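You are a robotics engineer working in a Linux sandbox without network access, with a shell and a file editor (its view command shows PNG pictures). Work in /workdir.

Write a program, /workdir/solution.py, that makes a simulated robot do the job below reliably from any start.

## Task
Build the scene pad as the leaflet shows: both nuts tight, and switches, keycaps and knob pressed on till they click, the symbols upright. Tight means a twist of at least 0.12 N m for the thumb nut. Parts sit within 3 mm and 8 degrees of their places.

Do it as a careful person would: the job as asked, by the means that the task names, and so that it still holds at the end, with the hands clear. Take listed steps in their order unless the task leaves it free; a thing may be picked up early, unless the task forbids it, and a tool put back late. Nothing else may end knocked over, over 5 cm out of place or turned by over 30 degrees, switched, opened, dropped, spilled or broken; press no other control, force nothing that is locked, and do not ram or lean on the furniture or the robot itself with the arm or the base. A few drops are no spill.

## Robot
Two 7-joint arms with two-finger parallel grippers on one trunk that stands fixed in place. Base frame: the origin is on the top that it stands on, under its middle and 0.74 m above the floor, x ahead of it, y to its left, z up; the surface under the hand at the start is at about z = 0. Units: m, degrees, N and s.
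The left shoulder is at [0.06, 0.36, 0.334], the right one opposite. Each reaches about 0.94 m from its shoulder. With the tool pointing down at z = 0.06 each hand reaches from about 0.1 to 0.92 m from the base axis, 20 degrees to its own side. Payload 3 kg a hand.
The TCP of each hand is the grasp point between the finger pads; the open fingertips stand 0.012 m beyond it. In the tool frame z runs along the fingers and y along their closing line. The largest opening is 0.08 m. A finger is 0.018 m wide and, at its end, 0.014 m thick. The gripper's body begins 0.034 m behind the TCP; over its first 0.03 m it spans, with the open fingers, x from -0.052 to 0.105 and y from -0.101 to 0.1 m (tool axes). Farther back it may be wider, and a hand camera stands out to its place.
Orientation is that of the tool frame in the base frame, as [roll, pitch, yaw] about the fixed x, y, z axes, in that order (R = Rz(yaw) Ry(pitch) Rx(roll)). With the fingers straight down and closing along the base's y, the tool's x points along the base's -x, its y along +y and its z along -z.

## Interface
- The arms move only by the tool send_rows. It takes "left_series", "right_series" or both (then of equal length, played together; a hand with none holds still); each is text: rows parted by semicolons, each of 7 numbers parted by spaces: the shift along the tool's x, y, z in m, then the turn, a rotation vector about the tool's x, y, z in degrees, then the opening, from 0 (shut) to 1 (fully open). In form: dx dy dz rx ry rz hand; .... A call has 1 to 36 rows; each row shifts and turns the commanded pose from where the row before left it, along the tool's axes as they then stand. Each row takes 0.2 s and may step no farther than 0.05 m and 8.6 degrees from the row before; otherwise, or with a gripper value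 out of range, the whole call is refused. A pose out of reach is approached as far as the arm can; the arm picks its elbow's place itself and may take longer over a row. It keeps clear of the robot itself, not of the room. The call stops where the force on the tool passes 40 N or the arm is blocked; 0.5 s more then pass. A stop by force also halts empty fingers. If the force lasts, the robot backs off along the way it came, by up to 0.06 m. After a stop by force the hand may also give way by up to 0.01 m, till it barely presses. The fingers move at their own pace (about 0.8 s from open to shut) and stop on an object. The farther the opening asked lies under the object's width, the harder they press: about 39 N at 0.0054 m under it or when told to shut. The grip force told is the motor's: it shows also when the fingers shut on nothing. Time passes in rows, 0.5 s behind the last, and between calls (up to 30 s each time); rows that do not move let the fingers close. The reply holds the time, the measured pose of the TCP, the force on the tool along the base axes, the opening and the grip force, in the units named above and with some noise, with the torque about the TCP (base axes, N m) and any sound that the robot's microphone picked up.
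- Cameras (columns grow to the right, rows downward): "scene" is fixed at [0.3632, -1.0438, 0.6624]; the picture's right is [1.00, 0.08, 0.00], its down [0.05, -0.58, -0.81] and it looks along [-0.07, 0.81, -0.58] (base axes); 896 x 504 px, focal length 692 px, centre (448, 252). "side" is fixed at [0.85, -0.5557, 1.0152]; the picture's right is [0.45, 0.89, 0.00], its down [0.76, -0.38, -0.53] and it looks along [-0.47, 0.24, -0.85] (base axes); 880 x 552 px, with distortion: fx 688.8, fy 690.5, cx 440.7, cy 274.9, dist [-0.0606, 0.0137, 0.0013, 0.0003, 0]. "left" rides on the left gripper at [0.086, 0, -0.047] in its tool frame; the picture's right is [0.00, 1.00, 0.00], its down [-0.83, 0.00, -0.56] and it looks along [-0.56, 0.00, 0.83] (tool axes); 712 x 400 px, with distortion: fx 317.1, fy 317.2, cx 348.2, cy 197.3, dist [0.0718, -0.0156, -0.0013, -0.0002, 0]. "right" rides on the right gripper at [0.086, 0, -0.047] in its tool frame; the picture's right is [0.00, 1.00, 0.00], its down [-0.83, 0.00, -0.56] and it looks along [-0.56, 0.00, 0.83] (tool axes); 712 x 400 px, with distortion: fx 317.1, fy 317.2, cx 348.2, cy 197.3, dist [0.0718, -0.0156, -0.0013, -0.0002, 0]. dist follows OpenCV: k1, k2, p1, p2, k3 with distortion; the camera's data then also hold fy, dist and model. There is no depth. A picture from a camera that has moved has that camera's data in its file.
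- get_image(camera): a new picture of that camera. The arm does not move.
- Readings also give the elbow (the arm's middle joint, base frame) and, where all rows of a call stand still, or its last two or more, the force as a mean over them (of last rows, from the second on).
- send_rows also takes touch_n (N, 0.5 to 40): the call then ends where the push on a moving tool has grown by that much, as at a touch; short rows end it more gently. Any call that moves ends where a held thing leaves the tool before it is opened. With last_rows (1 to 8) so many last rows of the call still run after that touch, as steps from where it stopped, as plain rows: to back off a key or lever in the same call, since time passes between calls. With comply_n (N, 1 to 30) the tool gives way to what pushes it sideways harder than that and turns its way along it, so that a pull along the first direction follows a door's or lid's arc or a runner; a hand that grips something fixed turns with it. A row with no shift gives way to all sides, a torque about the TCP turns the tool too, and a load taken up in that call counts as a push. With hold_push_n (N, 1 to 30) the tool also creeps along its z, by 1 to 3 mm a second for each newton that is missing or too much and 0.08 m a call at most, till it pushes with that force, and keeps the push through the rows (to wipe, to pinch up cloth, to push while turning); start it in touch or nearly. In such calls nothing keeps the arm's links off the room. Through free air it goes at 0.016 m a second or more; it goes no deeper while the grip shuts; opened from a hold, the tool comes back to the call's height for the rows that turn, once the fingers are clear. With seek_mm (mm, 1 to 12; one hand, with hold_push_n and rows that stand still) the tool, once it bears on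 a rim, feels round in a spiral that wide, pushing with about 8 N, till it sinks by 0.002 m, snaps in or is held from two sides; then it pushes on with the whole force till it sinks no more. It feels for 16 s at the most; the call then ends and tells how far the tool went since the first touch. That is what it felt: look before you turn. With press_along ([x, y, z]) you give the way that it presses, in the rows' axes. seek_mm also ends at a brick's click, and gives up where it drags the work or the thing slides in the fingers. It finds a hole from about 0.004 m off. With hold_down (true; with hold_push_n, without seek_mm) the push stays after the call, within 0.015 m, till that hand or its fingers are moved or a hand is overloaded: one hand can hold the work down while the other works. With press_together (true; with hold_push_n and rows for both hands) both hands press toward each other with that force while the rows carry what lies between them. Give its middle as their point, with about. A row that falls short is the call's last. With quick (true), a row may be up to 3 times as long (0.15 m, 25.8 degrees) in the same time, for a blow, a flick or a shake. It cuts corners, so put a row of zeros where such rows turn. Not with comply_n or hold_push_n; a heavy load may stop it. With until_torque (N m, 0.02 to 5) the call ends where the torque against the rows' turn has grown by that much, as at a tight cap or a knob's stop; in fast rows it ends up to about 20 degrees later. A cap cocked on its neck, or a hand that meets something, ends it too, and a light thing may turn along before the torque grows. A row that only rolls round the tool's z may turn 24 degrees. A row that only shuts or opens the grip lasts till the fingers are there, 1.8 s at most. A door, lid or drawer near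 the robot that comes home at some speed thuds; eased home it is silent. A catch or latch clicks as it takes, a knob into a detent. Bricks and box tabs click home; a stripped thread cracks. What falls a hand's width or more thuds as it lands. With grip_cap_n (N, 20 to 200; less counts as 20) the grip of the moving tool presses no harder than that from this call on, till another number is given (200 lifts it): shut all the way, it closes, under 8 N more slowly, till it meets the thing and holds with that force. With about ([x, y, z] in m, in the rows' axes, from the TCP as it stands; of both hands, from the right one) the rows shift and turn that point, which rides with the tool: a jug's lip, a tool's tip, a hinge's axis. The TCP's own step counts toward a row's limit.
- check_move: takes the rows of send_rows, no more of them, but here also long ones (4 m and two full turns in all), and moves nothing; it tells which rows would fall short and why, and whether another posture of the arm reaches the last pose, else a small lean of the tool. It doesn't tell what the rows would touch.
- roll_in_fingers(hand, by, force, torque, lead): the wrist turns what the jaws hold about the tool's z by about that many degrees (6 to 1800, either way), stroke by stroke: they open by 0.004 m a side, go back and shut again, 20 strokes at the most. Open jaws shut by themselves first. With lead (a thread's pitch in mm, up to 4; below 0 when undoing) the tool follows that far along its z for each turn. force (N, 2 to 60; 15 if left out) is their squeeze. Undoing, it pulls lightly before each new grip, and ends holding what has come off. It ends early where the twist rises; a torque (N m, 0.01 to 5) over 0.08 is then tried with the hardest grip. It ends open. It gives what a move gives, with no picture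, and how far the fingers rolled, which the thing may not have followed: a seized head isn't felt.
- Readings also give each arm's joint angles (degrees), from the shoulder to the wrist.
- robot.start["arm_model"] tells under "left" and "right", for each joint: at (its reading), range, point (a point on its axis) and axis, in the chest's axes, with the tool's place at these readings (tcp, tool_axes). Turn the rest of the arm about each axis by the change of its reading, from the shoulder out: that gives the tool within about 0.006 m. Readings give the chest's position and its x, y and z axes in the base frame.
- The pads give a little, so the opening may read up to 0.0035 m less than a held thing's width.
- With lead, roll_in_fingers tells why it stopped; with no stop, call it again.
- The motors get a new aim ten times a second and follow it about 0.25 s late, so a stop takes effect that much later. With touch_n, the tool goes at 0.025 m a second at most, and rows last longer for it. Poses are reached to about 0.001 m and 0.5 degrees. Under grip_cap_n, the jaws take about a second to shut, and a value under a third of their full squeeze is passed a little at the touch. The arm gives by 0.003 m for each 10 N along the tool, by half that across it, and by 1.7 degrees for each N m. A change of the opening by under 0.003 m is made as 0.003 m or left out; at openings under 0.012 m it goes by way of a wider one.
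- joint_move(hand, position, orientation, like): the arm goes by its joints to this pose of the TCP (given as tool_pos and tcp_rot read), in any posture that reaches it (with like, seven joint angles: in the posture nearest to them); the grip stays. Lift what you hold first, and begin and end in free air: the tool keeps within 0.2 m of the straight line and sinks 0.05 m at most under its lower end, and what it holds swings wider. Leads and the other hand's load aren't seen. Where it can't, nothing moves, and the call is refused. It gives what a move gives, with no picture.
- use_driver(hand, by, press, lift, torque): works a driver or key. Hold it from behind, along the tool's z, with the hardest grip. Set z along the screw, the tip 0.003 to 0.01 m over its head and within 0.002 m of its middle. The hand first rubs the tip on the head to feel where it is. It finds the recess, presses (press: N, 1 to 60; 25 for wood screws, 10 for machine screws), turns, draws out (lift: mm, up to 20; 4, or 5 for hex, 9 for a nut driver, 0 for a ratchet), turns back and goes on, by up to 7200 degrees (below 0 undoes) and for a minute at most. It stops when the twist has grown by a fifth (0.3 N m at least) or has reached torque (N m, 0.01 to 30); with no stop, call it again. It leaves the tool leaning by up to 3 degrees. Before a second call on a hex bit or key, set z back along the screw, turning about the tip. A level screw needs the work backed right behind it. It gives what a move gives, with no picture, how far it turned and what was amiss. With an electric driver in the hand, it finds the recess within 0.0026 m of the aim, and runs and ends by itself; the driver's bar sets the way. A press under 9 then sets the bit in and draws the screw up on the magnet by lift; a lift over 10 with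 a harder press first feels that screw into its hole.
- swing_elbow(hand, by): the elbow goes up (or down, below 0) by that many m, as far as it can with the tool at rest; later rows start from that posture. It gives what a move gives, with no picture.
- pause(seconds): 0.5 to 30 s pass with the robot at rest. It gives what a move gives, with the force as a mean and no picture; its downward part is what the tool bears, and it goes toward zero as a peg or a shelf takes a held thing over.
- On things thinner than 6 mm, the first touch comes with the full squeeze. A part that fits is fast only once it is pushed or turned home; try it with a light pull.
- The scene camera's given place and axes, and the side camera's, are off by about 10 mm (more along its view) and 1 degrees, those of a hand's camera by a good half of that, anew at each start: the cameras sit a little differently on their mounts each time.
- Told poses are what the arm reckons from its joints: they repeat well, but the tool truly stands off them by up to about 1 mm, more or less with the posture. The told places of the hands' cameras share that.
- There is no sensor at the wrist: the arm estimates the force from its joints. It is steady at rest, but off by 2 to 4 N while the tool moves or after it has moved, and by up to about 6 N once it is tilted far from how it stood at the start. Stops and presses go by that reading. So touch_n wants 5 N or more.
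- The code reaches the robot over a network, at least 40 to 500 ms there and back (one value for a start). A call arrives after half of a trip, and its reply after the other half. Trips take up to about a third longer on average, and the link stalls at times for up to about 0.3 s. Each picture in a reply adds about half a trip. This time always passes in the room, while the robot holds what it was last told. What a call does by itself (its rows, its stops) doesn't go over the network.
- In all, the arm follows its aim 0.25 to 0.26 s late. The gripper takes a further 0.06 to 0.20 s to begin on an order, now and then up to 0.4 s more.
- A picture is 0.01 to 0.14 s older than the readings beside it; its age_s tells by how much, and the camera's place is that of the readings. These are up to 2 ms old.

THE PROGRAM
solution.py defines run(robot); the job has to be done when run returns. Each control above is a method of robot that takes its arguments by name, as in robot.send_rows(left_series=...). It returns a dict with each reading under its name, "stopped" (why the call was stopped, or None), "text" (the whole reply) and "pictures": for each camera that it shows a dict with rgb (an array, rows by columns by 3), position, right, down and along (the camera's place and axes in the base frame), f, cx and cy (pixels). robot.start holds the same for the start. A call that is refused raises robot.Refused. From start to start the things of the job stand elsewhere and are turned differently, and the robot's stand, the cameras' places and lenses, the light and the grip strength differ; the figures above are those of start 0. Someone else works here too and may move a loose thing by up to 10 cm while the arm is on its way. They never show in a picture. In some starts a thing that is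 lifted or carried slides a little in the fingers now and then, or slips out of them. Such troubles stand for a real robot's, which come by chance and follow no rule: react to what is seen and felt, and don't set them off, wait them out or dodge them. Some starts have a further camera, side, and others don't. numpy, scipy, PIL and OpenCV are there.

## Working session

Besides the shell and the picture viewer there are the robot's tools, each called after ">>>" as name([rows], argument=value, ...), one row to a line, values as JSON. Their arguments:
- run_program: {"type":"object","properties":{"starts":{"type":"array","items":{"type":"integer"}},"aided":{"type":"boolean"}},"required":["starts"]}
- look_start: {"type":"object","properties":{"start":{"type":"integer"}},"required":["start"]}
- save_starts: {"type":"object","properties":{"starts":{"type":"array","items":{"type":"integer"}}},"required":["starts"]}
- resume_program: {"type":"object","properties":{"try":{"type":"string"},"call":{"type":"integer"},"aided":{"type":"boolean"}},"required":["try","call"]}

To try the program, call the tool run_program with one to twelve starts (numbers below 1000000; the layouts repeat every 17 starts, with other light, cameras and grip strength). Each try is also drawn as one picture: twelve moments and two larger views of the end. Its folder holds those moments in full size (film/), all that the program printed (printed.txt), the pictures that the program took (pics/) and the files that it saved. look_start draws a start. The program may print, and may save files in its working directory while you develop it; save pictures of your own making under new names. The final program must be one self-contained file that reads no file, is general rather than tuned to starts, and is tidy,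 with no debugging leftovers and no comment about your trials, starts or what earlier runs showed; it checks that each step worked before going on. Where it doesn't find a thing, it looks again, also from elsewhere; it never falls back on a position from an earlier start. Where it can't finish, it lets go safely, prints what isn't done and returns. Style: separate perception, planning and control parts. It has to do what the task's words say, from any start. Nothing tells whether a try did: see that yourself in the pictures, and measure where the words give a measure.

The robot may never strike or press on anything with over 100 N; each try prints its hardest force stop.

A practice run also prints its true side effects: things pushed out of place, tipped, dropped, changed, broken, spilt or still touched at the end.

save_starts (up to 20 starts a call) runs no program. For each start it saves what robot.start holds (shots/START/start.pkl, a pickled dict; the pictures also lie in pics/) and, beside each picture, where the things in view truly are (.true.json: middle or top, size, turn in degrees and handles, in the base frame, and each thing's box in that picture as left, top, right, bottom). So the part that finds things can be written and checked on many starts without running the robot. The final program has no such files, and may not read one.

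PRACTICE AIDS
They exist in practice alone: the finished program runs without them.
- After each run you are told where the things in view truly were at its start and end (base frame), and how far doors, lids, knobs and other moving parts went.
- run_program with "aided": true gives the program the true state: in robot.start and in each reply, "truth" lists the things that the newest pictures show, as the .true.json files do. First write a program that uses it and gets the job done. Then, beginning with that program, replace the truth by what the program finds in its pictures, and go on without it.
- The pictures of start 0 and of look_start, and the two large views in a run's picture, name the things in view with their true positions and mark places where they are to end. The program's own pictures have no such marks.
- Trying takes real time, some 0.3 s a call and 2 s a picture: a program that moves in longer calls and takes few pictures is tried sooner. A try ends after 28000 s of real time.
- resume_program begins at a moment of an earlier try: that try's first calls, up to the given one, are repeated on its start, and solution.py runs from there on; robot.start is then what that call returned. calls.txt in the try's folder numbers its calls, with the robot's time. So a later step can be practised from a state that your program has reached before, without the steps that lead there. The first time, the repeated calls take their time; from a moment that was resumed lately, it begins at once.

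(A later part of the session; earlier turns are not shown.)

```bash
cd /workdir && cat src/c_shapes.py src/c_spot.py
```

```text
# ------------------------------------------------------------------------------------------------------
# The things' edges as an eye sees them, in frames with the origin under each thing's middle
# ------------------------------------------------------------------------------------------------------

def base_edges(eye):
    return join(outline(rectangle(175.3, 75.7, z=7.4), DARK, 4, eye, 4),
                outline(rectangle(155.7, 43.9, z=14), LIGHT, 4, eye, 1),
                outline(rectangle(160.1, 4.3, y=-34.4, z=8.7), ORANGE, 4))


def covered_base_edges(eye):
    return join(outline(rectangle(175.3, 75.7, z=7.4), DARK, 4, eye, 4),
                outline(rectangle(160.1, 4.3, y=-34.4, z=8.7), ORANGE, 4))


def leaflet_corners(pose):
    half, depth = LEAFLET_WIDTH / 2, LEAFLET_DEPTH
    return apply(pose, [(x, y, z) for x in (-half, half) for y, z in ((0, 0), (depth, 0), (LEAFLET_LEAN, LEAFLET_HEIGHT))])


def leaflet_edges(eye):
    face = leaflet_corners(np.eye(4))[[0, 3, 5, 2]]
    return strokes(face, np.roll(face, -1, 0), face.mean(0), PAPER, 8)


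def sheet_edges(thickness, hue, eye):
    edges = silhouette(np.r_[rectangle(160, 58), rectangle(160, 58, z=thickness)], hue, 4, eye)
    return pick(edges, (np.abs(edges.at[:, :2]) < np.array(SHEET) / 2 - 4 * MM).any(1))


def board_edges(eye):
    holes = [outline(circle(6, x / MM, y / MM, 1.6, 10)[::-1], GREEN, 3, eye) for x, y in STUDS]
    encoder = silhouette(np.r_[square(12, 38, 0, 1.6), square(12, 38, 0, 8)], -GREEN, 3, eye)
    return join(sheet_edges(1.6, GREEN, eye), encoder, *holes)


def plate_edges(eye):
    holes = [outline(square(14.1, x / MM, y / MM, 5)[::-1], ORANGE, 3, eye, 1.5) for x, y in KEYS.values()]
    holes += [outline(circle(5.5, x / MM, y / MM, 5, 10)[::-1], ORANGE, 3, eye) for x, y in STUDS]
    return join(sheet_edges(5, ORANGE, eye), outline(square(15.2, 38, 0, 5)[::-1], ORANGE, 3, eye, 1.5), *holes)


NUT_BODY = np.r_[circle(17.35, z=2.2), circle(17.35, z=11)]
CAP_BODY = np.r_[square(17.8), square(15.3, z=9.4)]
KNOB_BODY = np.r_[circle(19.8, count=72), circle(19.8, z=15.2, count=72)]
NUT_BODIES = [(NUT_BODY, YELLOW), (np.r_[circle(13), circle(13, z=2.2)], YELLOW), (np.r_[circle(5.6, z=-0.1), circle(5.6)], DARK)]
SWITCH_BODIES = [(np.r_[square(11.8), square(13.6, z=1.1), square(14, z=4.9)], DARK),
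                 (np.r_[square(15.6, z=5), square(15.6, z=5.8), square(12.7, z=11.4)], SHINY),
                 (np.r_[square(4, z=11.5), square(4, z=15)], RED)]


def nut_edges(eye):
    return join(silhouette(NUT_BODY, YELLOW, 3, eye), outline(circle(5.6, z=11, count=10), DARK, 3))


def nut_marks(eye):
    return join(outline(circle(17.2, z=11), SHINY, 3), outline(circle(5.6, z=11, count=16), DARK, 3))


def near_sides(side, z, hue, eye):
    """The sides of a square that face the eye; the hue is that of their outer neighbour against them."""
    return outline(square(side, z=z)[::-1], hue, 1.5, eye, 1.5)


def stem_edges(eye):
    red = outline(square(6.65, z=11.5), RED, 1.2, inset=0.6)
    return pick(red, red.at[:, :2] @ unit(eye[:2]) > -MM)


def switch_edges(eye):
    return join(stem_edges(eye), outline(square(12.7, z=11.4), LIGHT, 1.5, inset=1), near_sides(15.6, 4.9, DARK, eye),
                near_sides(13.6, 1.1, LIGHT, eye))


def switch_marks(eye):
    return join(stem_edges(eye), near_sides(12.7, 11.5, SHINY, eye), near_sides(15.6, 4.9, DARK, eye))


def seated_switch_edges(eye):
    return join(stem_edges(eye), outline(square(12.7, z=11.4), SHINY, 1.5, inset=1), near_sides(15.6, 5, ORANGE, eye))


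PLUS = np.array([(x * c - y * s, x * s + y * c, 10) for c, s in ((1, 0), (0, 1), (-1, 0), (0, -1))
                 for x, y in ((4.85, -1.4), (4.85, 1.4), (1.4, 1.4))]) * MM
# For each cap: the hue of its body against grey, the hue of its symbol against its body, and the symbol.
CAP_LOOKS = {
    "record": (RED, (0, 0.5, 0.5), [circle(8.6, z=10, count=16)]),
    "play": (GREEN, LIGHT, [np.array([(-3.3, -4.75, 10), (4.9, 0, 10), (-3.3, 4.75, 10)]) * MM]),
    "pause": (YELLOW, -YELLOW / 2, [rectangle(2.5, 8.6, x, z=10) for x in (-2.3, 2.3)]),
    "stop": (DARK, LIGHT, [square(7.5, z=10)]),
    "plus": (BLUE, LIGHT, [PLUS]),
    "minus": (-GREEN / 2 + BLUE * 0.8, LIGHT, [rectangle(9.6, 2.75, z=10)]),
}


def symbol_edges(name, eye):
    _, ink, symbol = CAP_LOOKS[name]
    return join(*(outline(corners, ink, 1.3, inset=0.5) for corners in symbol))


def cap_edges(name, eye):
    return join(silhouette(CAP_BODY, CAP_LOOKS[name][0], 1.5, eye), symbol_edges(name, eye))


def knob_edges(eye):
    side = silhouette(KNOB_BODY, SHINY, 0.85, eye)
    return join(outline(circle(18.3, z=16, count=66), SHINY, 0.85), pick(side, side.at[:, 2] < 15 * MM))


# A kind of part: its edges, those of them that show against any background, the support that a true sighting
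# has at least, its width between the fingers, its box, the number of turns about its axis that leave it the
# same, the places of the fingertips on it, and the height at which the fingers have to cover it.
Kind = namedtuple("Kind", "name edges marks sure width size turns grips waist", defaults=[0.0])


def small_kind(name, edges, marks, sure, width, height, turns, tips, waist):
    grips = [level(0, 0, tips * MM, yaw) for yaw in range(0, 360, 30 if turns == 12 else 90)]
    return Kind(name, edges, marks, sure, width * MM, np.array([width, width, height]) * MM, turns, grips, waist * MM)


BOARD = Kind("board", board_edges, board_edges, 0.42, 12 * MM, np.array([*SHEET, BOARD_THICK]), 1,
             [level(*SHAFT, 2.8 * MM, yaw) for yaw in (90, -90)])
PLATE = Kind("plate", plate_edges, plate_edges, 0.42, SHEET[1], np.array([*SHEET, PLATE_THICK]), 1,
             [level(0, 0, 0.5 * MM, yaw) @ shift(-22 * MM) for yaw in (0, 180)])
NUT = small_kind("nut", nut_edges, nut_marks, 0.52, 17.4, 11, 12, 4.5, 7)
SWITCH = small_kind("switch", switch_edges, switch_marks, 0.58, 15.6, 15, 4, 3, 5.4)
KNOB = small_kind("knob", knob_edges, knob_edges, 0.48, 20, 16, 12, 4, 9)
CAPS = {name: small_kind(name, partial(cap_edges, name), partial(symbol_edges, name), 0.55, 18, 10, turns, 0.7, 1.5)
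        for name, turns in zip(KEYS, (4, 1, 2, 4, 4, 2))}
SMALL_KINDS = {kind.name: kind for kind in (NUT, SWITCH, KNOB, *CAPS.values())}
SHEET_COLOURS = {"board": "green", "plate": "orange"}


def lump_of(kind):
    """Stands for a small part that may lie in any way, so that it has no edges to be known by."""
    return small_kind(kind.name, None, None, 0, 26, 16, 12, 0.7, 5)


def fallen(kind, edges, turns, sure=0.6):
    """Stands for a small part that has tipped over toward -x."""
    return small_kind(kind.name, edges, None, sure, kind.width / MM, kind.width / MM, turns, 0.7, 7)


def tipped(kind, bodies, tilts):
    """The fallen kinds for a part made of these bodies, which can rest at these angles."""
    kinds = []
    for tilt in tilts:
        lie = turn("y", -tilt) @ shift(z=-kind.size[2] / 2)
        lie[2, 3] -= min(apply(lie, corners)[:, 2].min() for corners, _ in bodies)
        edges = partial(silhouettes, [(apply(lie, corners), hue) for corners, hue in bodies])
        kinds.append(fallen(kind, edges, max(kind.turns, 4) if tilt == 180 else 1))
    return kinds


KNOB_ON_SIDE = fallen(KNOB, knob_edges, 2, 0.28)
FALLEN = {"switch": tipped(SWITCH, SWITCH_BODIES, (104, 144, 180)), "nut": tipped(NUT, NUT_BODIES, (90, 180)),
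          "knob": [KNOB_ON_SIDE, fallen(KNOB, knob_edges, 12, 0.4)],
          **{name: tipped(CAPS[name], [(CAP_BODY, CAP_LOOKS[name][0])], (99, 180)) for name in KEYS}}


# A place in the pad: the part's edges and pose there, how high over it the part can first touch, and under
# which height it has found its way in.
Seat = namedtuple("Seat", "label kind edges pose entry entered")
SEATS = (
    [Seat("board", BOARD, board_edges, shift(z=DECK_Z), 20 * MM, 12 * MM),
     Seat("plate", PLATE, plate_edges, shift(z=PLATE_Z - PLATE_THICK), 18.4 * MM, 11 * MM)]
    + [Seat(f"{side} nut", NUT, None, shift(*stud, PLATE_Z), 13.4 * MM, 7.5 * MM)
       for side, stud in zip(SIDES, STUDS)]
    + [Seat(f"{name} switch", SWITCH, seated_switch_edges, shift(*key, SWITCH_Z), 6 * MM, 3.6 * MM)
       for name, key in KEYS.items()]
    + [Seat(f"{name} cap", CAPS[name], partial(symbol_edges, name), shift(*key, 27.1 * MM), 4 * MM, 2.9 * MM)
       for name, key in KEYS.items()]
    + [Seat("knob", KNOB, knob_edges, shift(*SHAFT, 27 * MM), 10 * MM, 8 * MM)])


def unhidden(edges, eye, corners):
    """Those of the edges that no upright box with these corners hides from the eye."""
    ends = (np.array([corners.min(0), corners.max(0)])[:, None] - edges.at) / (eye - edges.at + 1e-9)
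    return pick(edges, np.maximum(ends.min(0).max(1), 0) >= ends.max(0).min(1))


def built_edges(seats, eye):
    """The plate and the small parts on it, in the pad's frame."""
    shaft = box_corners(shift(*SHAFT), (6 * MM, 6 * MM, SHAFT_TOP))
    sets = []
    for seat in (seat for seat in seats[1:] if seat.kind is not NUT):
        edges = moved(seat.pose, seat.edges(eye - place_of(seat.pose)))
        if seat.kind is PLATE:                              # the base's stripe blurs the plate's front edge
            edges = unhidden(pick(edges, edges.at[:, 1] > MM - SHEET[1] / 2), eye, shaft)
        for other in seats[2:]:
            if other is not seat:
                edges = unhidden(edges, eye, box_corners(other.pose, other.kind.size, 0.3 * MM))
        sets.append(edges)
    return join(*sets)


def box_corners(pose, size, margin=0.0):
    length, width, height = np.asarray(size) / MM + margin / MM * np.array([2, 2, 1])
    return apply(pose, np.r_[rectangle(length, width), rectangle(length, width, z=height)])


# ------------------------------------------------------------------------------------------------------
# Finding things without knowing where they are
# ------------------------------------------------------------------------------------------------------

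def ramp(values, low, high):
    return np.clip((values - low) / (high - low), 0, 1).astype(np.float32)


def colour_maps(view):
    light, red, yellow = np.moveaxis(view.tints, -1, 0)
    brightest = cv2.dilate(light, np.ones((9, 9)))
    busy = cv2.blur(brightest - cv2.erode(light, np.ones((9, 9))), (15, 15))
    return {"orange": ramp(red, 0.2, 0.45) * ramp(yellow, 0.3, 0.6),
            "green": ramp(-red, 0.1, 0.3),
            "dark": ramp(-light, 0.25, 0.55) * ramp(np.abs(red), 0.35, 0.2),
            "print": ramp(cv2.blur(brightest, (15, 15)), 0.02, 0.15) * ramp(busy, 0.2, 0.45)}


def patch(length, width, x=0.0, y=0.0, z=0.0, rim=None):
    """Points that fill a level rectangle, or only its rim; in mm."""
    points = np.stack(np.meshgrid(np.linspace(-0.5, 0.5, 41) * length, np.linspace(-0.5, 0.5, 21) * width, 0), -1)
    points = points.reshape(-1, 3)
    if rim:
        points = points[(np.abs(points[:, :2]) >= np.array([length, width]) / 2 - rim).any(1)]
    return (points + [x, y, z]) * MM


def sheet_stencil(colour, height):
    return [(colour, 1, patch(152, 52, z=height)), (colour, -1, patch(184, 80, z=height, rim=5))]


# Stencils: the colour to look for, whether it speaks for or against the thing, and where.
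BASE_STENCIL = [("dark", 1, patch(170, 70, y=1, z=8, rim=6)), ("orange", 0.4, patch(150, 1, y=-34.4, z=8)),
                ("dark", -1, patch(198, 98, z=8, rim=4)), ("orange", -2, patch(150, 50, y=5, z=12))]
LEAFLET_STENCIL = (
    [("print", 0.25, patch(400, 20, y=share * LEAFLET_LEAN / MM, z=share * LEAFLET_HEIGHT / MM))
     for share in (0.1, 0.35, 0.6, 0.85)]
    + [("print", -0.4, patch(400, 20, y=-40))]
    + [("print", -0.2, patch(20, 20, x, 0.35 * LEAFLET_LEAN / MM, 0.35 * LEAFLET_HEIGHT / MM)) for x in (-245, 245)])


def ground(middle, half, cell):
    """A square grid of points on the table."""
    steps = np.arange(-half, half, cell)
    return np.stack(np.meshgrid(steps + middle[0], steps + middle[1], 0), -1)[:, :, 0]


def best_match(views, stencil, middle, half, cell, yaws):
    """The level pose within the square at which the stencil suits the views best, and its score (about 1)."""
    grid, maps = ground(middle, half, cell), [colour_maps(view) for view in views]
    layers = []
    for colour, _, points in stencil:
        spots = grid + [0, 0, points[0, 2]]
        seen = sum(view.plan(np.ones(view.hidden.shape, np.float32), spots) for view in views)
        layers.append(sum(view.plan(own[colour], spots) for view, own in zip(views, maps)) / np.maximum(seen, 1))
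    reach = int(max(norm(points[:, :2], axis=1).max() for _, _, points in stencil) / cell) + 1
    winner, best_score = None, -np.inf
    for yaw in yaws:
        score = 0
        for layer, (_, weight, points) in zip(layers, stencil):
            kernel = np.zeros((2 * reach + 1,) * 2, np.float32)
            columns, rows = np.round(apply(turn("z", yaw), points)[:, :2] / cell).astype(int).T + reach
            np.add.at(kernel, (rows, columns), weight / len(points))
            score = score + cv2.filter2D(layer, -1, kernel, borderType=cv2.BORDER_CONSTANT)
        if score.max() > best_score:
            winner, best_score = level(*grid[np.unravel_index(score.argmax(), score.shape)], yaw), score.max()
    return winner, best_score


def stripe_redness(views, base):
    stripe = apply(base, patch(150, 5, y=-34.4, z=8.7))[None]
    return max(view.plan(view.tints[..., 1], stripe).mean() for view in views)


def fit_leaflet(views, guess):
    return sweep(leaflet_edges, views, guess, 0.045, range(-14, 15), 2.5 * MM)[0]


def find_leaflet_and_base(views):
    """Their poses from views of the whole table; None for one that isn't seen."""
    leaflet, score = best_match(views, LEAFLET_STENCIL, (0.3, 0), 0.7, 0.012, range(0, 360, 5))
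    if score < 0.6:
        return None, None
    leaflet = fit_leaflet(views, leaflet)
    views, sightings = [view.without(leaflet_corners(leaflet)) for view in views], []
    for view in views:
        rough, _ = best_match([view], BASE_STENCIL, (0.25, 0), 0.5, 4 * MM, range(0, 360, 5))
        sightings += [settle(base_edges, [view], rough @ turn("z", yaw), (0.01, 0.01, 0.2 * MM, 0.01, 0.01, 4), (4, 3, 2, 1.5))
                      for yaw in (0, 180)]
    base = max(sightings, key=lambda sighting: sighting.support * sighting.count)
    front = max((base.pose, base.pose @ turn("z", 180)), key=partial(stripe_redness, views))
    return leaflet, front if base.support > 0.5 and stripe_redness(views, front) > 0.15 else None


def camera_fix_and_base(views, guess):
    """The correction of the camera's told pose, and the base's pose, on which all the views agree; or None."""
    fit = adjust(base_edges, views, lambda view, x: inv(view.told @ twist(x[:6])) @ guess @ twist(x[6:]),
                 [6 * MM] * 3 + [0.6] * 3 + [0.01, 0.01, MM, 0.1, 0.1, 3], (30, 25, 20, 15, 10, 8, 5, 3, 2, 2))
    if len(views) >= 4 and fit.support > 0.6:
        return twist(fit.values[:6]), guess @ twist(fit.values[6:])


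Blob = namedtuple("Blob", "place name distance alone")
HUES = {"minus": -56, "plus": -113, "play": 164, "record": 30, "pause": 80}


def name_by_colour(tints):
    """What a small thing seems to be, from the tints of a patch that covers it."""
    light, red, _ = np.sort(tints, 0).T
    _, *colour = tints[np.argsort(-norm(tints[:, 1:], axis=1))[:40]].mean(0)
    hue, depth = np.degrees(np.arctan2(colour[1], colour[0])), norm(colour)
    darkest, lightest = light[:30].mean(), light[-15:].mean()
    if depth > 0.38:
        name = min(HUES, key=lambda name: abs(wrap(HUES[name] - hue)))
        return "nut" if name == "pause" and (hue < 77 or depth < 0.88) else name
    if red[-6:].mean() > 0.17:
        return "switch"
    if darkest < -0.72 and lightest > 0.08:
        return "stop"
    return "knob" if depth < 0.15 and darkest < -0.15 else None


def blobs(view):
    """The small things on the table in this view; one that doesn't stand alone may be a piece of something larger."""
    eye, cell = place_of(view.camera), 2 * MM
    grid = ground(eye, min(1.6 * eye[2], 0.4), cell) + [0, 0, 8 * MM]
    tints = view.plan(cv2.GaussianBlur(view.tints, (0, 0), max(0.5, 0.4 * cell * view.lens[0, 0] / eye[2])), grid)
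    shown = view.plan(np.ones(view.hidden.shape, np.uint8), grid)
    table = cv2.medianBlur(np.clip(128 + 100 * tints, 0, 255).astype(np.uint8), 31) / np.float32(100) - 1.275
    tints = (tints - table) * shown[..., None]
    fine, coarse = (cv2.GaussianBlur(view.tints[..., 0], (0, 0), blur) for blur in (0.7, 2))
    detail = view.plan(cv2.GaussianBlur(np.abs(fine - coarse), (0, 0), 1.5), grid)
    detail = np.maximum(detail - 1.5 * np.median(detail[shown >= shown.max()]), 0)
    energy = cv2.GaussianBlur(norm(tints * np.float32([0.6, 1, 0.7]), axis=2), (0, 0), 1.0)
    lumps = cv2.GaussianBlur(np.minimum(energy + 4 * detail, 0.35), (0, 0), 2.8)
    peaks = (lumps == cv2.dilate(lumps, np.ones((11, 11)))) & (lumps > 0.14) & (norm(table[..., 1:], axis=2) < 0.15)
    peaks &= cv2.erode(shown, np.ones((13, 13)), borderValue=0) > 0
    spokes = np.arange(5, 15)[:, None, None] * circle(2, count=24)[:, :2] / MM
    found = []
    for row, column in zip(*np.nonzero(peaks)):
        alone = view.sample(spokes + [column, row], energy).min(0).max() < 0.75 * min(lumps[row, column], 0.2)
        right, down = np.round(np.clip(3 * (grid[row, column] - eye)[:2] / eye[2], -2, 2)).astype(int)
        name = name_by_colour(tints[max(row + down - 6, 0):row + down + 7, max(column + right - 6, 0):column + right + 7].reshape(-1, 3))
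        if name:
            found.append(Blob(grid[row, column] * [1, 1, 0], name, norm(grid[row, column] - eye), alone))
    return found


def steps_across(shape, view, pose, offsets, width):
    """The colour steps across the shape's visible edges (offsets x edges x 3) as it is shifted, and their hues."""
    middle = apply(pose, (0, 0, 8 * MM))
    slides = (view.project(middle + offsets) - view.project(middle)).reshape(-1, 1, 2)
    edges = shape(place_of(inv(pose) @ view.camera))
    shown, pixels, normals = in_picture(view, moved(inv(view.camera) @ pose, edges))
    if shown.sum() < 8:
        return np.zeros((*offsets.shape[:-1], 1, 3)), SHINY[None]
    steps = np.subtract(*(view.sample(pixels + slides + way * normals, view.smooth) for way in (-width, width)))
    return steps.reshape(*offsets.shape[:-1], -1, 3), edges.hue[shown]


def sweep(shape, views, guess, reach, yaws, cell=MM):
    """Poses within the level reach of the guess at which the shape lies best on edges: one for each yaw, best first."""
    offsets, found = ground((0, 0), reach, cell).reshape(-1, 3), []
    for pose in guess @ turn("z", np.array(yaws)):
        contrasts = np.hstack([contrast(*steps_across(shape, view, pose, offsets, 1.5)) for view in views])
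        scores = np.tanh(contrasts / 25).mean(1)
        found.append((scores.max(), frame(offsets[scores.argmax()]) @ pose))
    return [pose for _, pose in sorted(found, key=lambda item: -item[0])]


def faint_fit(shape, view, guess, reach):
    """The pose, within the level reach of the guess, of a thing that mirrors what is round it.

    Its edges are faint and of any colour, so the steps are averaged along them and count by how far they stand
    out from the steps beside them.
    """
    offsets = ground((0, 0), reach + 2 * MM, 0.4 * MM)
    steps = uniform_filter1d(steps_across(shape, view, guess, offsets, 0.9)[0], 6, axis=2)
    sizes = norm(steps - gaussian_filter(steps, (3, 3, 0, 0)), axis=-1)
    scores = (sizes / (gaussian_filter(sizes, (4, 4, 0)) + 3)).mean(-1)
    scores = (scores - np.median(scores)) * (np.abs(offsets).max(-1) <= reach)
    peak = norm(offsets - offsets.reshape(-1, 3)[scores.argmax()], axis=-1) < 0.6 * MM
    weights = np.maximum(scores[peak] - 0.6 * scores.max(), 1e-9)
    return Sighting(frame(np.average(offsets[peak], 0, weights)) @ guess, scores.max(), sizes.shape[-1])


def ribbed_fit(view, guess):
    """The pose of a knob on its side, from its ribs as they show from above. Which end is its top stays open."""
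    grid = ground(place_of(guess), 0.03, 0.3 * MM) + (0, 0, 0.016)
    fine, coarse = (cv2.GaussianBlur(view.tints[..., 0], (0, 0), blur) for blur in (0.5, 1.5))
    down, across = np.gradient(view.plan(fine - coarse, grid))
    grain = (across + 1j * down) ** 2
    grain = gaussian_filter(grain / (np.abs(grain) + 0.016 ** 2), 17)
    strength = np.abs(grain)
    peak = np.unravel_index(strength.argmax(), strength.shape)
    weights = np.maximum(strength - 0.5 * strength[peak], 0) * (norm(grid - grid[peak], axis=2) < 0.016) + 1e-9
    middle = np.average(grid.reshape(-1, 3), 0, weights.ravel())
    from_above = unit(place_of(view.camera) - middle)[2] > 0.92
    return Sighting(level(*middle[:2], 0, np.angle(grain[peak], deg=True) / 2 + 90), strength[peak] * from_above, 0)


def locate_knob(kind, view, guess, reach):
    """The knob's outline says little about how it lies: on its side it shows its ribs, and upside down its dark hole."""
    ribs = ribbed_fit(view, guess)
    if kind is KNOB_ON_SIDE:
        return ribs
    pose, support, count = faint_fit(kind.edges, view, guess, reach)
    middle, ring = (view.plan(view.tints[..., 0], apply(pose, circle(diameter, z=16))[None]).mean() for diameter in (2.5, 13))
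    suits = ribs.support < KNOB_ON_SIDE.sure and (middle > ring - 0.45) == (kind is KNOB)
    return Sighting(pose, support * suits, count)


def recognise(kind, view, guess, spreads):
    """The pose of a part near the guess, whatever is behind it."""
    return faint_fit(knob_edges, view, guess, 3 * spreads[0]) if kind is KNOB else settle(kind.marks, [view], guess, spreads)


def locate(kind, view, guess, reach=5 * MM, yaws=(-8, 0, 8)):
    """The pose of a part that the view shows within a few millimetres and degrees of the guess."""
    if kind.name in SHEET_COLOURS:
        return settle(kind.edges, [view], guess, (6 * MM, 6 * MM, 5 * MM, 4, 4, 4), (16, 12, 8, 5, 3, 2, 1.5))
    guess = level(*place_of(guess)[:2], 0, yaw_of(guess))
    if kind.name == "knob":
        return locate_knob(kind, view, guess, reach)
    starts = sweep(kind.edges, [view], guess, reach, [0] if kind is NUT else yaws)[:3]
    pose, support, count = best(settle(kind.edges, [view], start, ON_TABLE, (3, 2, 1.5)) for start in starts)
    if kind.marks:
        support = np.sqrt(support * settle(kind.marks, [view], pose, ON_TABLE, (2, 1.5)).support)
    return Sighting(frame(place_of(pose), guess[:3, :3]) if kind is NUT else pose, support, count)


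def discover(kind, view, rough):
    """The pose of a part whose place is roughly known, but not how it is turned."""
    if kind.name not in SHEET_COLOURS:
        halves = np.array_split(np.arange(0, 360 / kind.turns, 10), 1 if kind.marks else 2)
        return best(locate(kind, view, rough, 15 * MM, yaws) for yaws in halves)
    lies = ((0, 0), (0.014, 0), (0.028, 0), (0.014, 22), (0.014, -22))    # it may have fallen on the pad
    starts = [raised(rough, height) @ turn("x", roll) @ turn("z", yaw) for yaw in (0, 180) for height, roll in lies]
    return locate(kind, view, best(locate(kind, view, start) for start in starts).pose)
```

```bash
cd /workdir && cat src/e_room.py src/g_hand.py
```

```text
def ball_gaps(balls, others):
    """Smallest gap for each posture between its balls and the others, which stand still or move with it."""
    if others.ndim == 2:
        distances = cdist(balls[..., :3].reshape(-1, 3), others[:, :3]).reshape(*balls.shape[:2], -1)
    else:
        distances = norm(balls[:, :, None, :3] - others[:, None, :, :3], axis=-1)
    return (distances - balls[:, :, None, 3] - others[..., None, :, 3]).min((1, 2))


TRAVEL_FLOOR = 0.055
BERTH = 0.032                                               # the robot keeps its hands at least that far from itself
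ELBOW_ROOM = 0.17                                           # what any arm needs round its shoulder to turn
JOINT_WEIGHTS = np.array([1, 1.5, 1, 1, 0.7, 0.7, 0.2])


class Room:
    """Where the arms may go.

    At first they stay high and over the ground that the robot covered at the start. Once the leaflet is found,
    they keep off it and in front of its back, where a wall may be.
    """

    def __init__(self, arms):
        self.arms, self.leaflet, self.clutter = arms, None, None
        self.at_start = np.r_[self.robot_balls(), [[*SHOULDER * (1, way, 1), ELBOW_ROOM] for way in (1, -1)]]
        self.fence = self._fence(turn("z", np.arange(0, 360, 10.0))[:, :3, 0], 0.02)

    def _fence(self, normals, slack):
        return np.c_[normals, (self.at_start[:, :3] @ normals.T + self.at_start[:, 3:]).max(0) + slack]

    def robot_balls(self, without=None):
        """The mast and the arms. Once the room is furnished, the arm that doesn't work waits on its perch."""
        resting = without is not None and self.leaflet is not None
        return np.concatenate([MAST_BALLS] + [np.r_[arm.chain.foot, arm.chain.balls(PERCH if resting else arm.q)[0]]
                                              for arm in self.arms if arm is not without])

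    def in_the_way(self, arm, q):
        """The balls of the robot that can hide the table from this arm's camera."""
        return np.r_[self.robot_balls(without=arm), arm.chain.foot, arm.chain.balls(q)[0, :FIRST_BALL[6]]]

    def furnish(self, leaflet, backward):
        corners = leaflet_corners(leaflet)
        self.leaflet = ConvexHull(corners).equations
        self.fence = self._fence(backward[None], 0.0)
        self.fence[0, 3] = max(self.fence[0, 3], (corners @ backward).max() - 0.02)

    def clearance(self, arm, q, load=NO_LOAD, at_work=False):
        """For each posture, the smallest gap that is left beyond the margins; below zero it isn't safe.

        The arm travels high over the clutter and well away from the robot; at work it may come close to both.
        """
        balls = arm.chain.balls(q, load)
        middles, radii, heights = balls[..., :3], balls[..., 3], balls[..., 2] - balls[..., 3]
        _, shoulder, _, elbow, forearm, wrist, hand, held = FIRST_BALL
        other, berth = self.robot_balls(without=arm), BERTH + (0.0 if at_work else 0.009)
        gaps = [((self.fence[:, 3] - middles @ self.fence[:, :3].T).min(2) - radii).min(1),
                ball_gaps(balls[:, shoulder:], other[:len(MAST_BALLS)]) - (0.0 if at_work else 0.012),
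                ball_gaps(balls[:, shoulder:], other[len(MAST_BALLS):]) - berth,
                ball_gaps(balls[:, forearm:], arm.chain.foot) - berth,
                ball_gaps(balls[:, forearm + 2:], balls[:, :shoulder]) - berth,
                ball_gaps(balls[:, wrist:], balls[:, shoulder:elbow - 2]) - berth * 0.7,
                ball_gaps(balls[:, hand:], balls[:, elbow:wrist - 2]),
                heights[:, shoulder:hand].min(1) - TRAVEL_FLOOR]
        if self.leaflet is not None:
            gaps.append(((middles @ self.leaflet[:, :3].T + self.leaflet[:, 3]).max(2) - radii).min(1) - 0.015)
        if not at_work:
            gaps.append(heights[:, forearm:].min(1) - (LEAFLET_HEIGHT + 0.03 if self.leaflet is None else TRAVEL_FLOOR))
        elif self.clutter is not None:
            body = slice(hand, held - FINGER_BALLS)
            gaps.append(ball_gaps(balls[:, body], self.clutter) - 0.002)
        return np.min(gaps, 0)

    def awkwardness(self, arm, q, load=NO_LOAD, at_work=False):
        """A cost for each posture: infinite if it isn't safe, low with the elbow up, a straight wrist and room."""
        q = np.atleast_2d(q)
        clearance, slack = self.clearance(arm, q, load, at_work), arm.chain.slack(q)
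        cost = (0.3 * np.abs(q[:, 2]) + 0.4 * np.maximum(0, np.abs(q[:, 4]) - 45) + np.maximum(0, q[:, 3] - 160)
                + 3 * np.maximum(0, 8 - slack) + 2000 * np.maximum(0, 0.012 - clearance))
        barred = (cdist(q[:, :6], arm.barred[:, :6], "chebyshev") < 10).any(1)
        return np.where((clearance > 0) & (slack > 1.5) & ~barred, cost, np.inf)

    def posture(self, arm, hover, work=None, load=NO_LOAD):
        """The best posture to travel to at the hovering pose, from which the tool can go on to work; and its cost."""
        above, below = arm.chain.postures(hover), arm.chain.postures(hover if work is None else work)
        if not len(above) or not len(below):
            return None, np.inf
        costs = self.awkwardness(arm, above, load)
        if work is not None:
            leaps = cdist(above, below, "chebyshev")
            onward = self.awkwardness(arm, below, load, True) + np.where(leaps < 60, np.maximum(0, leaps - 25), np.inf)
            costs = np.maximum(costs, onward.min(1))
        costs += 0.04 * np.abs(above - arm.q).sum(1)
        return (above[costs.argmin()], costs.min()) if np.isfinite(costs.min()) else (None, np.inf)

    def hand_room(self, tool):
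        """The gap that any hand at this pose has to the mast and the arms' feet, beyond what it must keep."""
        hand = np.c_[apply(tool, HAND_BALLS[:, :3]), HAND_BALLS[:, 3]][None]
        return min(ball_gaps(hand, MAST_BALLS)[0], *(ball_gaps(hand, arm.chain.foot)[0] - BERTH for arm in self.arms))

    def straight_way(self, arm, goal, load):
        """Tool poses that lead gently along a straight line to the goal posture; None if the arm can't follow it."""
        tools = arm.chain.tool(np.linspace(arm.q, goal, 30))
        start, end = tools[[0, -1]]
        yaw = np.diff(np.unwrap([yaw_of(tool) for tool in tools], period=360)).sum()
        lean = [frame(rotation=pose[:3, :3]) for pose in (start, turn("z", -yaw) @ end)]
        count = int(max(norm(place_of(end) - place_of(start)) / 0.024, (abs(yaw) + norm(untwist(inv(lean[0]) @ lean[1]))) / 8))
        poses = [frame(place_of(start) + share * (place_of(end) - place_of(start))) @ turn("z", share * yaw) @ blend(*lean, share)
                 for share in np.linspace(0, 1, count + 2)]
        postures = [arm.q]
        for pose in poses[1:]:
            postures.append(arm.chain.follow(postures[-1], pose))
            if postures[-1] is None:
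                return None
        self.clutter = None
        if (self.clearance(arm, np.array(postures[1:]), load, True) > 0).all() and np.abs(postures[-1] - goal).max() < 70:
            return poses

    def routes(self, arm, goal, load, dice):
        """Yields lists of postures that lead to the goal along free, straight joint paths, shortest first."""
        start = arm.q
        needed = min(0.0, self.clearance(arm, start, load)[0] - 2 * MM)

        def free(a, b):
            postures = np.linspace(a, b, int(np.abs(b - a).max() / 2.5) + 2)
            least = np.minimum(0, needed + np.abs(postures - start).max(1) * 0.5 * MM)
            return all((self.clearance(arm, postures[::stride], load) >= least[::stride]).all()
                       for stride in (6, 1))

        def length(*way):
            return sum(norm((b - a) * JOINT_WEIGHTS) for a, b in zip(way, way[1:]))

        if free(start, goal):
            yield [goal]
        vias = start + dice.uniform(0, 1, (500, 1)) * (goal - start)
        vias += dice.normal(size=vias.shape) * dice.uniform(5, 40, (500, 1))
        vias = vias[(arm.chain.slack(vias) > 4) & (self.clearance(arm, vias, load) > 5 * MM)]
        from_start, to_goal = [], []
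        for via in sorted(vias, key=lambda via: length(start, via, goal))[:150]:
            ends = free(start, via), free(via, goal)
            if all(ends):
                yield [via, goal]
            elif any(ends):
                (from_start if ends[0] else to_goal).append(via)
        for a, b in sorted(itertools.product(from_start, to_goal), key=lambda pair: length(start, *pair, goal))[:300]:
            if free(a, b):
                yield [a, b, goal]


def legs(chain, start, end):
    """Splits a straight joint path till the tool keeps near the straight line, and not far under it, on each leg."""
    places = chain.tool(np.linspace(start, end, 9))[:, :3, 3]
    astray = norm(places - np.linspace(places[0], places[-1], 9), axis=1).max()
    if astray < 0.14 and places[:, 2].min() > places[[0, -1], 2].min() - 0.035:
        return [end]
    middle = (start + end) / 2
    return legs(chain, start, middle) + legs(chain, middle, end)


# ======================================================================================================
# Control
# ======================================================================================================

class Setback(Exception):
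    """Something didn't work this time; the job looks again and goes on from what it sees."""


class NoWay(Setback):
    """An arm can't get to where it is wanted."""


class Lost(Setback):
    """A part is nowhere to be seen."""


class Dropped(Setback):
    """A part slipped out of the fingers."""

    def __init__(self, kind, place):
        super().__init__(f"the {kind.name} slipped out of the fingers")
        self.kind, self.place = kind, place


class Link:
    """The calls to the robot, its newest readings, and whether a click was heard since a part was last taken."""

    def __init__(self, robot):
        self.robot, self.readings, self.clicked = robot, robot.start, False

    def call(self, name, **arguments):
        try:
            reply = getattr(self.robot, name)(**arguments)
        except self.robot.Refused as refusal:
            raise NoWay(f"the robot refused an order ({refusal})") from refusal
        if "time_s" in reply:
            self.readings = reply
        self.clicked |= any(sound in str(reply.get("heard", "")) for sound in ("snap", "click"))
        return reply


STILL = np.zeros(6)
STIFFNESS = np.array([6500, 6500, 3300])                    # N a metre, of the arm with the tool pointing down


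def steps_between(start, end, stride):
    gap = untwist(inv(start) @ end)
    count = max(1, int(np.ceil(max(norm(gap[:3]) / stride, norm(gap[3:]) / 8) - 1e-6)))
    poses = [blend(start, end, k / count) for k in range(count + 1)]
    return [untwist(inv(a) @ b) for a, b in zip(poses, poses[1:])]


class Arm:
    """One arm with its gripper and camera. Its poses are those that follow from the camera's told place."""

    def __init__(self, link, side):
        self.link, self.side = link, side
        self.chain = Chain(side, link.readings["arm_model"][side]["range"])
        self.mount = MOUNT                                  # of the camera, as it is told
        self.camera_fix = self.reading_fix = np.eye(4)
        self.aim, self.opening = self.pose, FULL_OPENING
        self.kind = self.held = None                        # what the fingers hold, and its pose in the tool frame
        self.held_gap, self.held_well = 0.0, True
        self.barred = np.zeros((0, 7))                      # postures to which no way was found
        self.idle_force = np.zeros(3)
        self.table_z = 0.0                                  # as the fingertips last felt it

    def read(self, name):
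        return np.array(self.link.readings[f"{self.side}_{name}"], float)

    @property
    def q(self):
        return self.read("joint angles")

    @property
    def gap(self):
        return float(self.read("finger_gap"))

    @property
    def told_pose(self):
        return frame(self.read("tool_pos"), Rotation.from_euler("xyz", self.read("tcp_rot"), degrees=True).as_matrix())

    @property
    def pose(self):
        return self.reading_fix @ self.told_pose

    @property
    def load(self):
        return NO_LOAD if self.kind is None else load_of(self.kind, self.held)

    def look(self):
        view = View(self.link.call("get_image", camera=self.side)["pictures"][self.side], self.camera_fix)
        view.tool = view.told @ inv(self.mount)
        self.reading_fix = view.tool @ inv(self.told_pose)
        for finger in finger_corners(self.gap):
            view.hide(apply(view.tool, finger))
        return view

    def rows(self, steps):
        rows = (" ".join(f"{value:.6f}" for value in (*step, self.opening / FULL_OPENING)) for step in steps)
        return {f"{self.side}_series": "; ".join(rows)}

    def can_reach(self, *poses):
        """Asks the robot whether the tool would get to these poses, one after the other."""
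        steps = [untwist(inv(a) @ b) for a, b in zip((self.aim, *poses), poses)]
        return "fall short" not in self.link.robot.check_move(**self.rows(steps))["text"]

    def play(self, steps, **options):
        """Runs the steps as rows. Tells whether they ran to their end; if not, the aim is where the tool got."""
        for first in range(0, len(steps), 36):
            batch = steps[first:first + 36]
            reply = self.link.call("send_rows", **self.rows(batch), **options)
            ran = not reply["stopped"] and "out of reach" not in reply["text"]
            self.aim = reduce(np.matmul, map(twist, batch), self.aim) if ran else self.pose
            self.check_hold()
            if not ran:
                return False
        return True

    def check_hold(self):
        """Notices when the fingers close further on what they hold, and raises if they shut on nothing."""
        if self.kind and self.gap < self.held_gap - 1.5 * MM:
            self.link.call("pause", seconds=0.6)
            self.held_gap = self.gap
            if self.gap < 1.5 * MM:
                kind, self.kind = self.kind, None
                raise Dropped(kind, place_of(self.pose))

    def move(self, target, stride=0.04):
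        if not self.play(steps_between(self.aim, target, stride) + [STILL]):
            if norm(place_of(self.pose) - place_of(target)) > 6 * MM:
                raise NoWay(f"the {self.side} hand was stopped on its way")

    def rise(self, height, stride=0.04):
        self.move(raised(self.aim, height), stride)

    def steer(self, target, tolerance=0.25 * MM, lever=0.03):
        """Comes down on the target again and again, till the joints' friction leaves the fingertips on it."""
        for attempt in range(12):
            miss = untwist(inv(self.pose) @ target)
            astray = norm((tips_of(target) - tips_of(self.pose))[:2]) + lever * np.radians(abs(miss[5]))
            if astray < tolerance * (1 + 0.15 * attempt) and abs(miss[2]) < 1.5 * MM and norm(miss[3:5]) < 0.9:
                return
            aim = self.aim @ twist(miss * (0.7 if attempt else 1.0))
            above = raised(aim, 4 * MM)
            if not self.play(steps_between(self.aim, above, 0.02) + [STILL] + steps_between(above, aim, 2 * MM) + [STILL]):
                raise NoWay(f"the {self.side} hand was stopped while lining up")

    def touch(self, height, lift=raised):
        """Sinks slowly till the TCP is at that height or something bears it, and tells whether something does.

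        The force is only an estimate, so a touch counts when the next try gets no farther.
        """
        start, self.idle_force = self.aim, self.read("force")
        for _ in range(8):
            before = self.pose[2, 3]
            ran = self.play(steps_between(self.aim, lift(self.aim, min(0.0, height - before)), 1.2 * MM) + [STILL], touch_n=5)
            if ran and self.pose[2, 3] < height + 1.5 * MM:
                return False
            if ran and self.pose[2, 3] > self.aim[2, 3] + 3.5 * MM:    # the robot keeps off itself there
                self.aim = self.pose
                break
            borne = lift(start, self.pose[2, 3] - start[2, 3])
            if ran:
                self.move(borne)
            self.aim = borne
            if before - self.pose[2, 3] < 0.5 * MM:
                break
        return True

    def press(self, force, depth):
        """After a touch, pushes down till it clicks or the force or the depth is reached, and lets up again.

        The hand gives way to the side as it goes, since the arm's spring would otherwise push aslant.
        """
        start, top = self.aim, self.pose[2, 3]
        for _ in range(30):
            excess = self.read("force") - self.idle_force - (0, 0, force)
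            if excess[2] > -1.5 or top - self.pose[2, 3] > depth or self.link.clicked:
                break
            step = np.clip(excess / STIFFNESS, np.array([-0.7, -0.7, -1.3]) * MM, np.array([0.7, 0.7, -0.5]) * MM)
            if not self.play(steps_between(self.aim, frame(step) @ self.aim, 2 * MM) + [STILL] * 2):
                break
        self.move(raised(start, self.pose[2, 3] - start[2, 3]), 4 * MM)

    def grip(self, opening):
        self.opening = opening
        self.play([STILL], grip_cap_n=40)

    def screw(self, degrees, pitch, torque):
        """Turns what is between the fingers, stroke by stroke. Tells how far, and why it stopped early if it did."""
        reply = self.link.call("roll_in_fingers", hand=self.side, by=degrees, lead=pitch / MM, torque=torque, force=40)
        self.aim, self.opening = self.pose, self.gap
        return float(reply["fingers rolled"]), reply["stopped"] or ""

    def swing(self, q):
        """Goes by the joints to a posture, in shorter legs if need be; tells whether the robot took the orders."""
        target, start = self.chain.tool(q), self.q
        angles = Rotation.from_matrix(target[:3, :3]).as_euler("xyz", degrees=True)
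        try:
            reply = self.link.call("joint_move", hand=self.side, position=place_of(target).tolist(),
                                   orientation=angles.tolist(), like=np.asarray(q, float).tolist())
        except NoWay:
            return np.abs(q - start).max() > 40 and self.swing((start + q) / 2) and self.swing(q)
        if reply["stopped"]:
            self.aim = self.pose
            self.check_hold()
            raise Setback(f"the {self.side} arm was stopped on its way")
        self.aim = self.reading_fix @ target
        self.check_hold()
        return True

    def travel(self, room, goal, dice):
        """Goes to a posture along a free route; a part is carried low and gently where that can be done."""
        way = room.straight_way(self, goal, self.load) if self.kind else None
        if way and self.play([untwist(inv(a) @ b) for a, b in zip(way, way[1:])] + [STILL]):
            if np.abs(goal - self.q).max() < 25 or self.swing(goal):
                return
        for _ in range(3):
            start = self.q
            if np.abs(goal - start).max() < 1:
                return
            for route in itertools.islice(room.routes(self, goal, self.load, dice), 8):
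                way = [start] + route
                if all(self.swing(q) for a, b in zip(way, way[1:]) for q in legs(self.chain, a, b)):
                    return
                if np.abs(self.q - start).max() > 1:
                    break
        self.barred = np.r_[self.barred, [goal]]
        raise NoWay(f"the {self.side} arm found no way")
```

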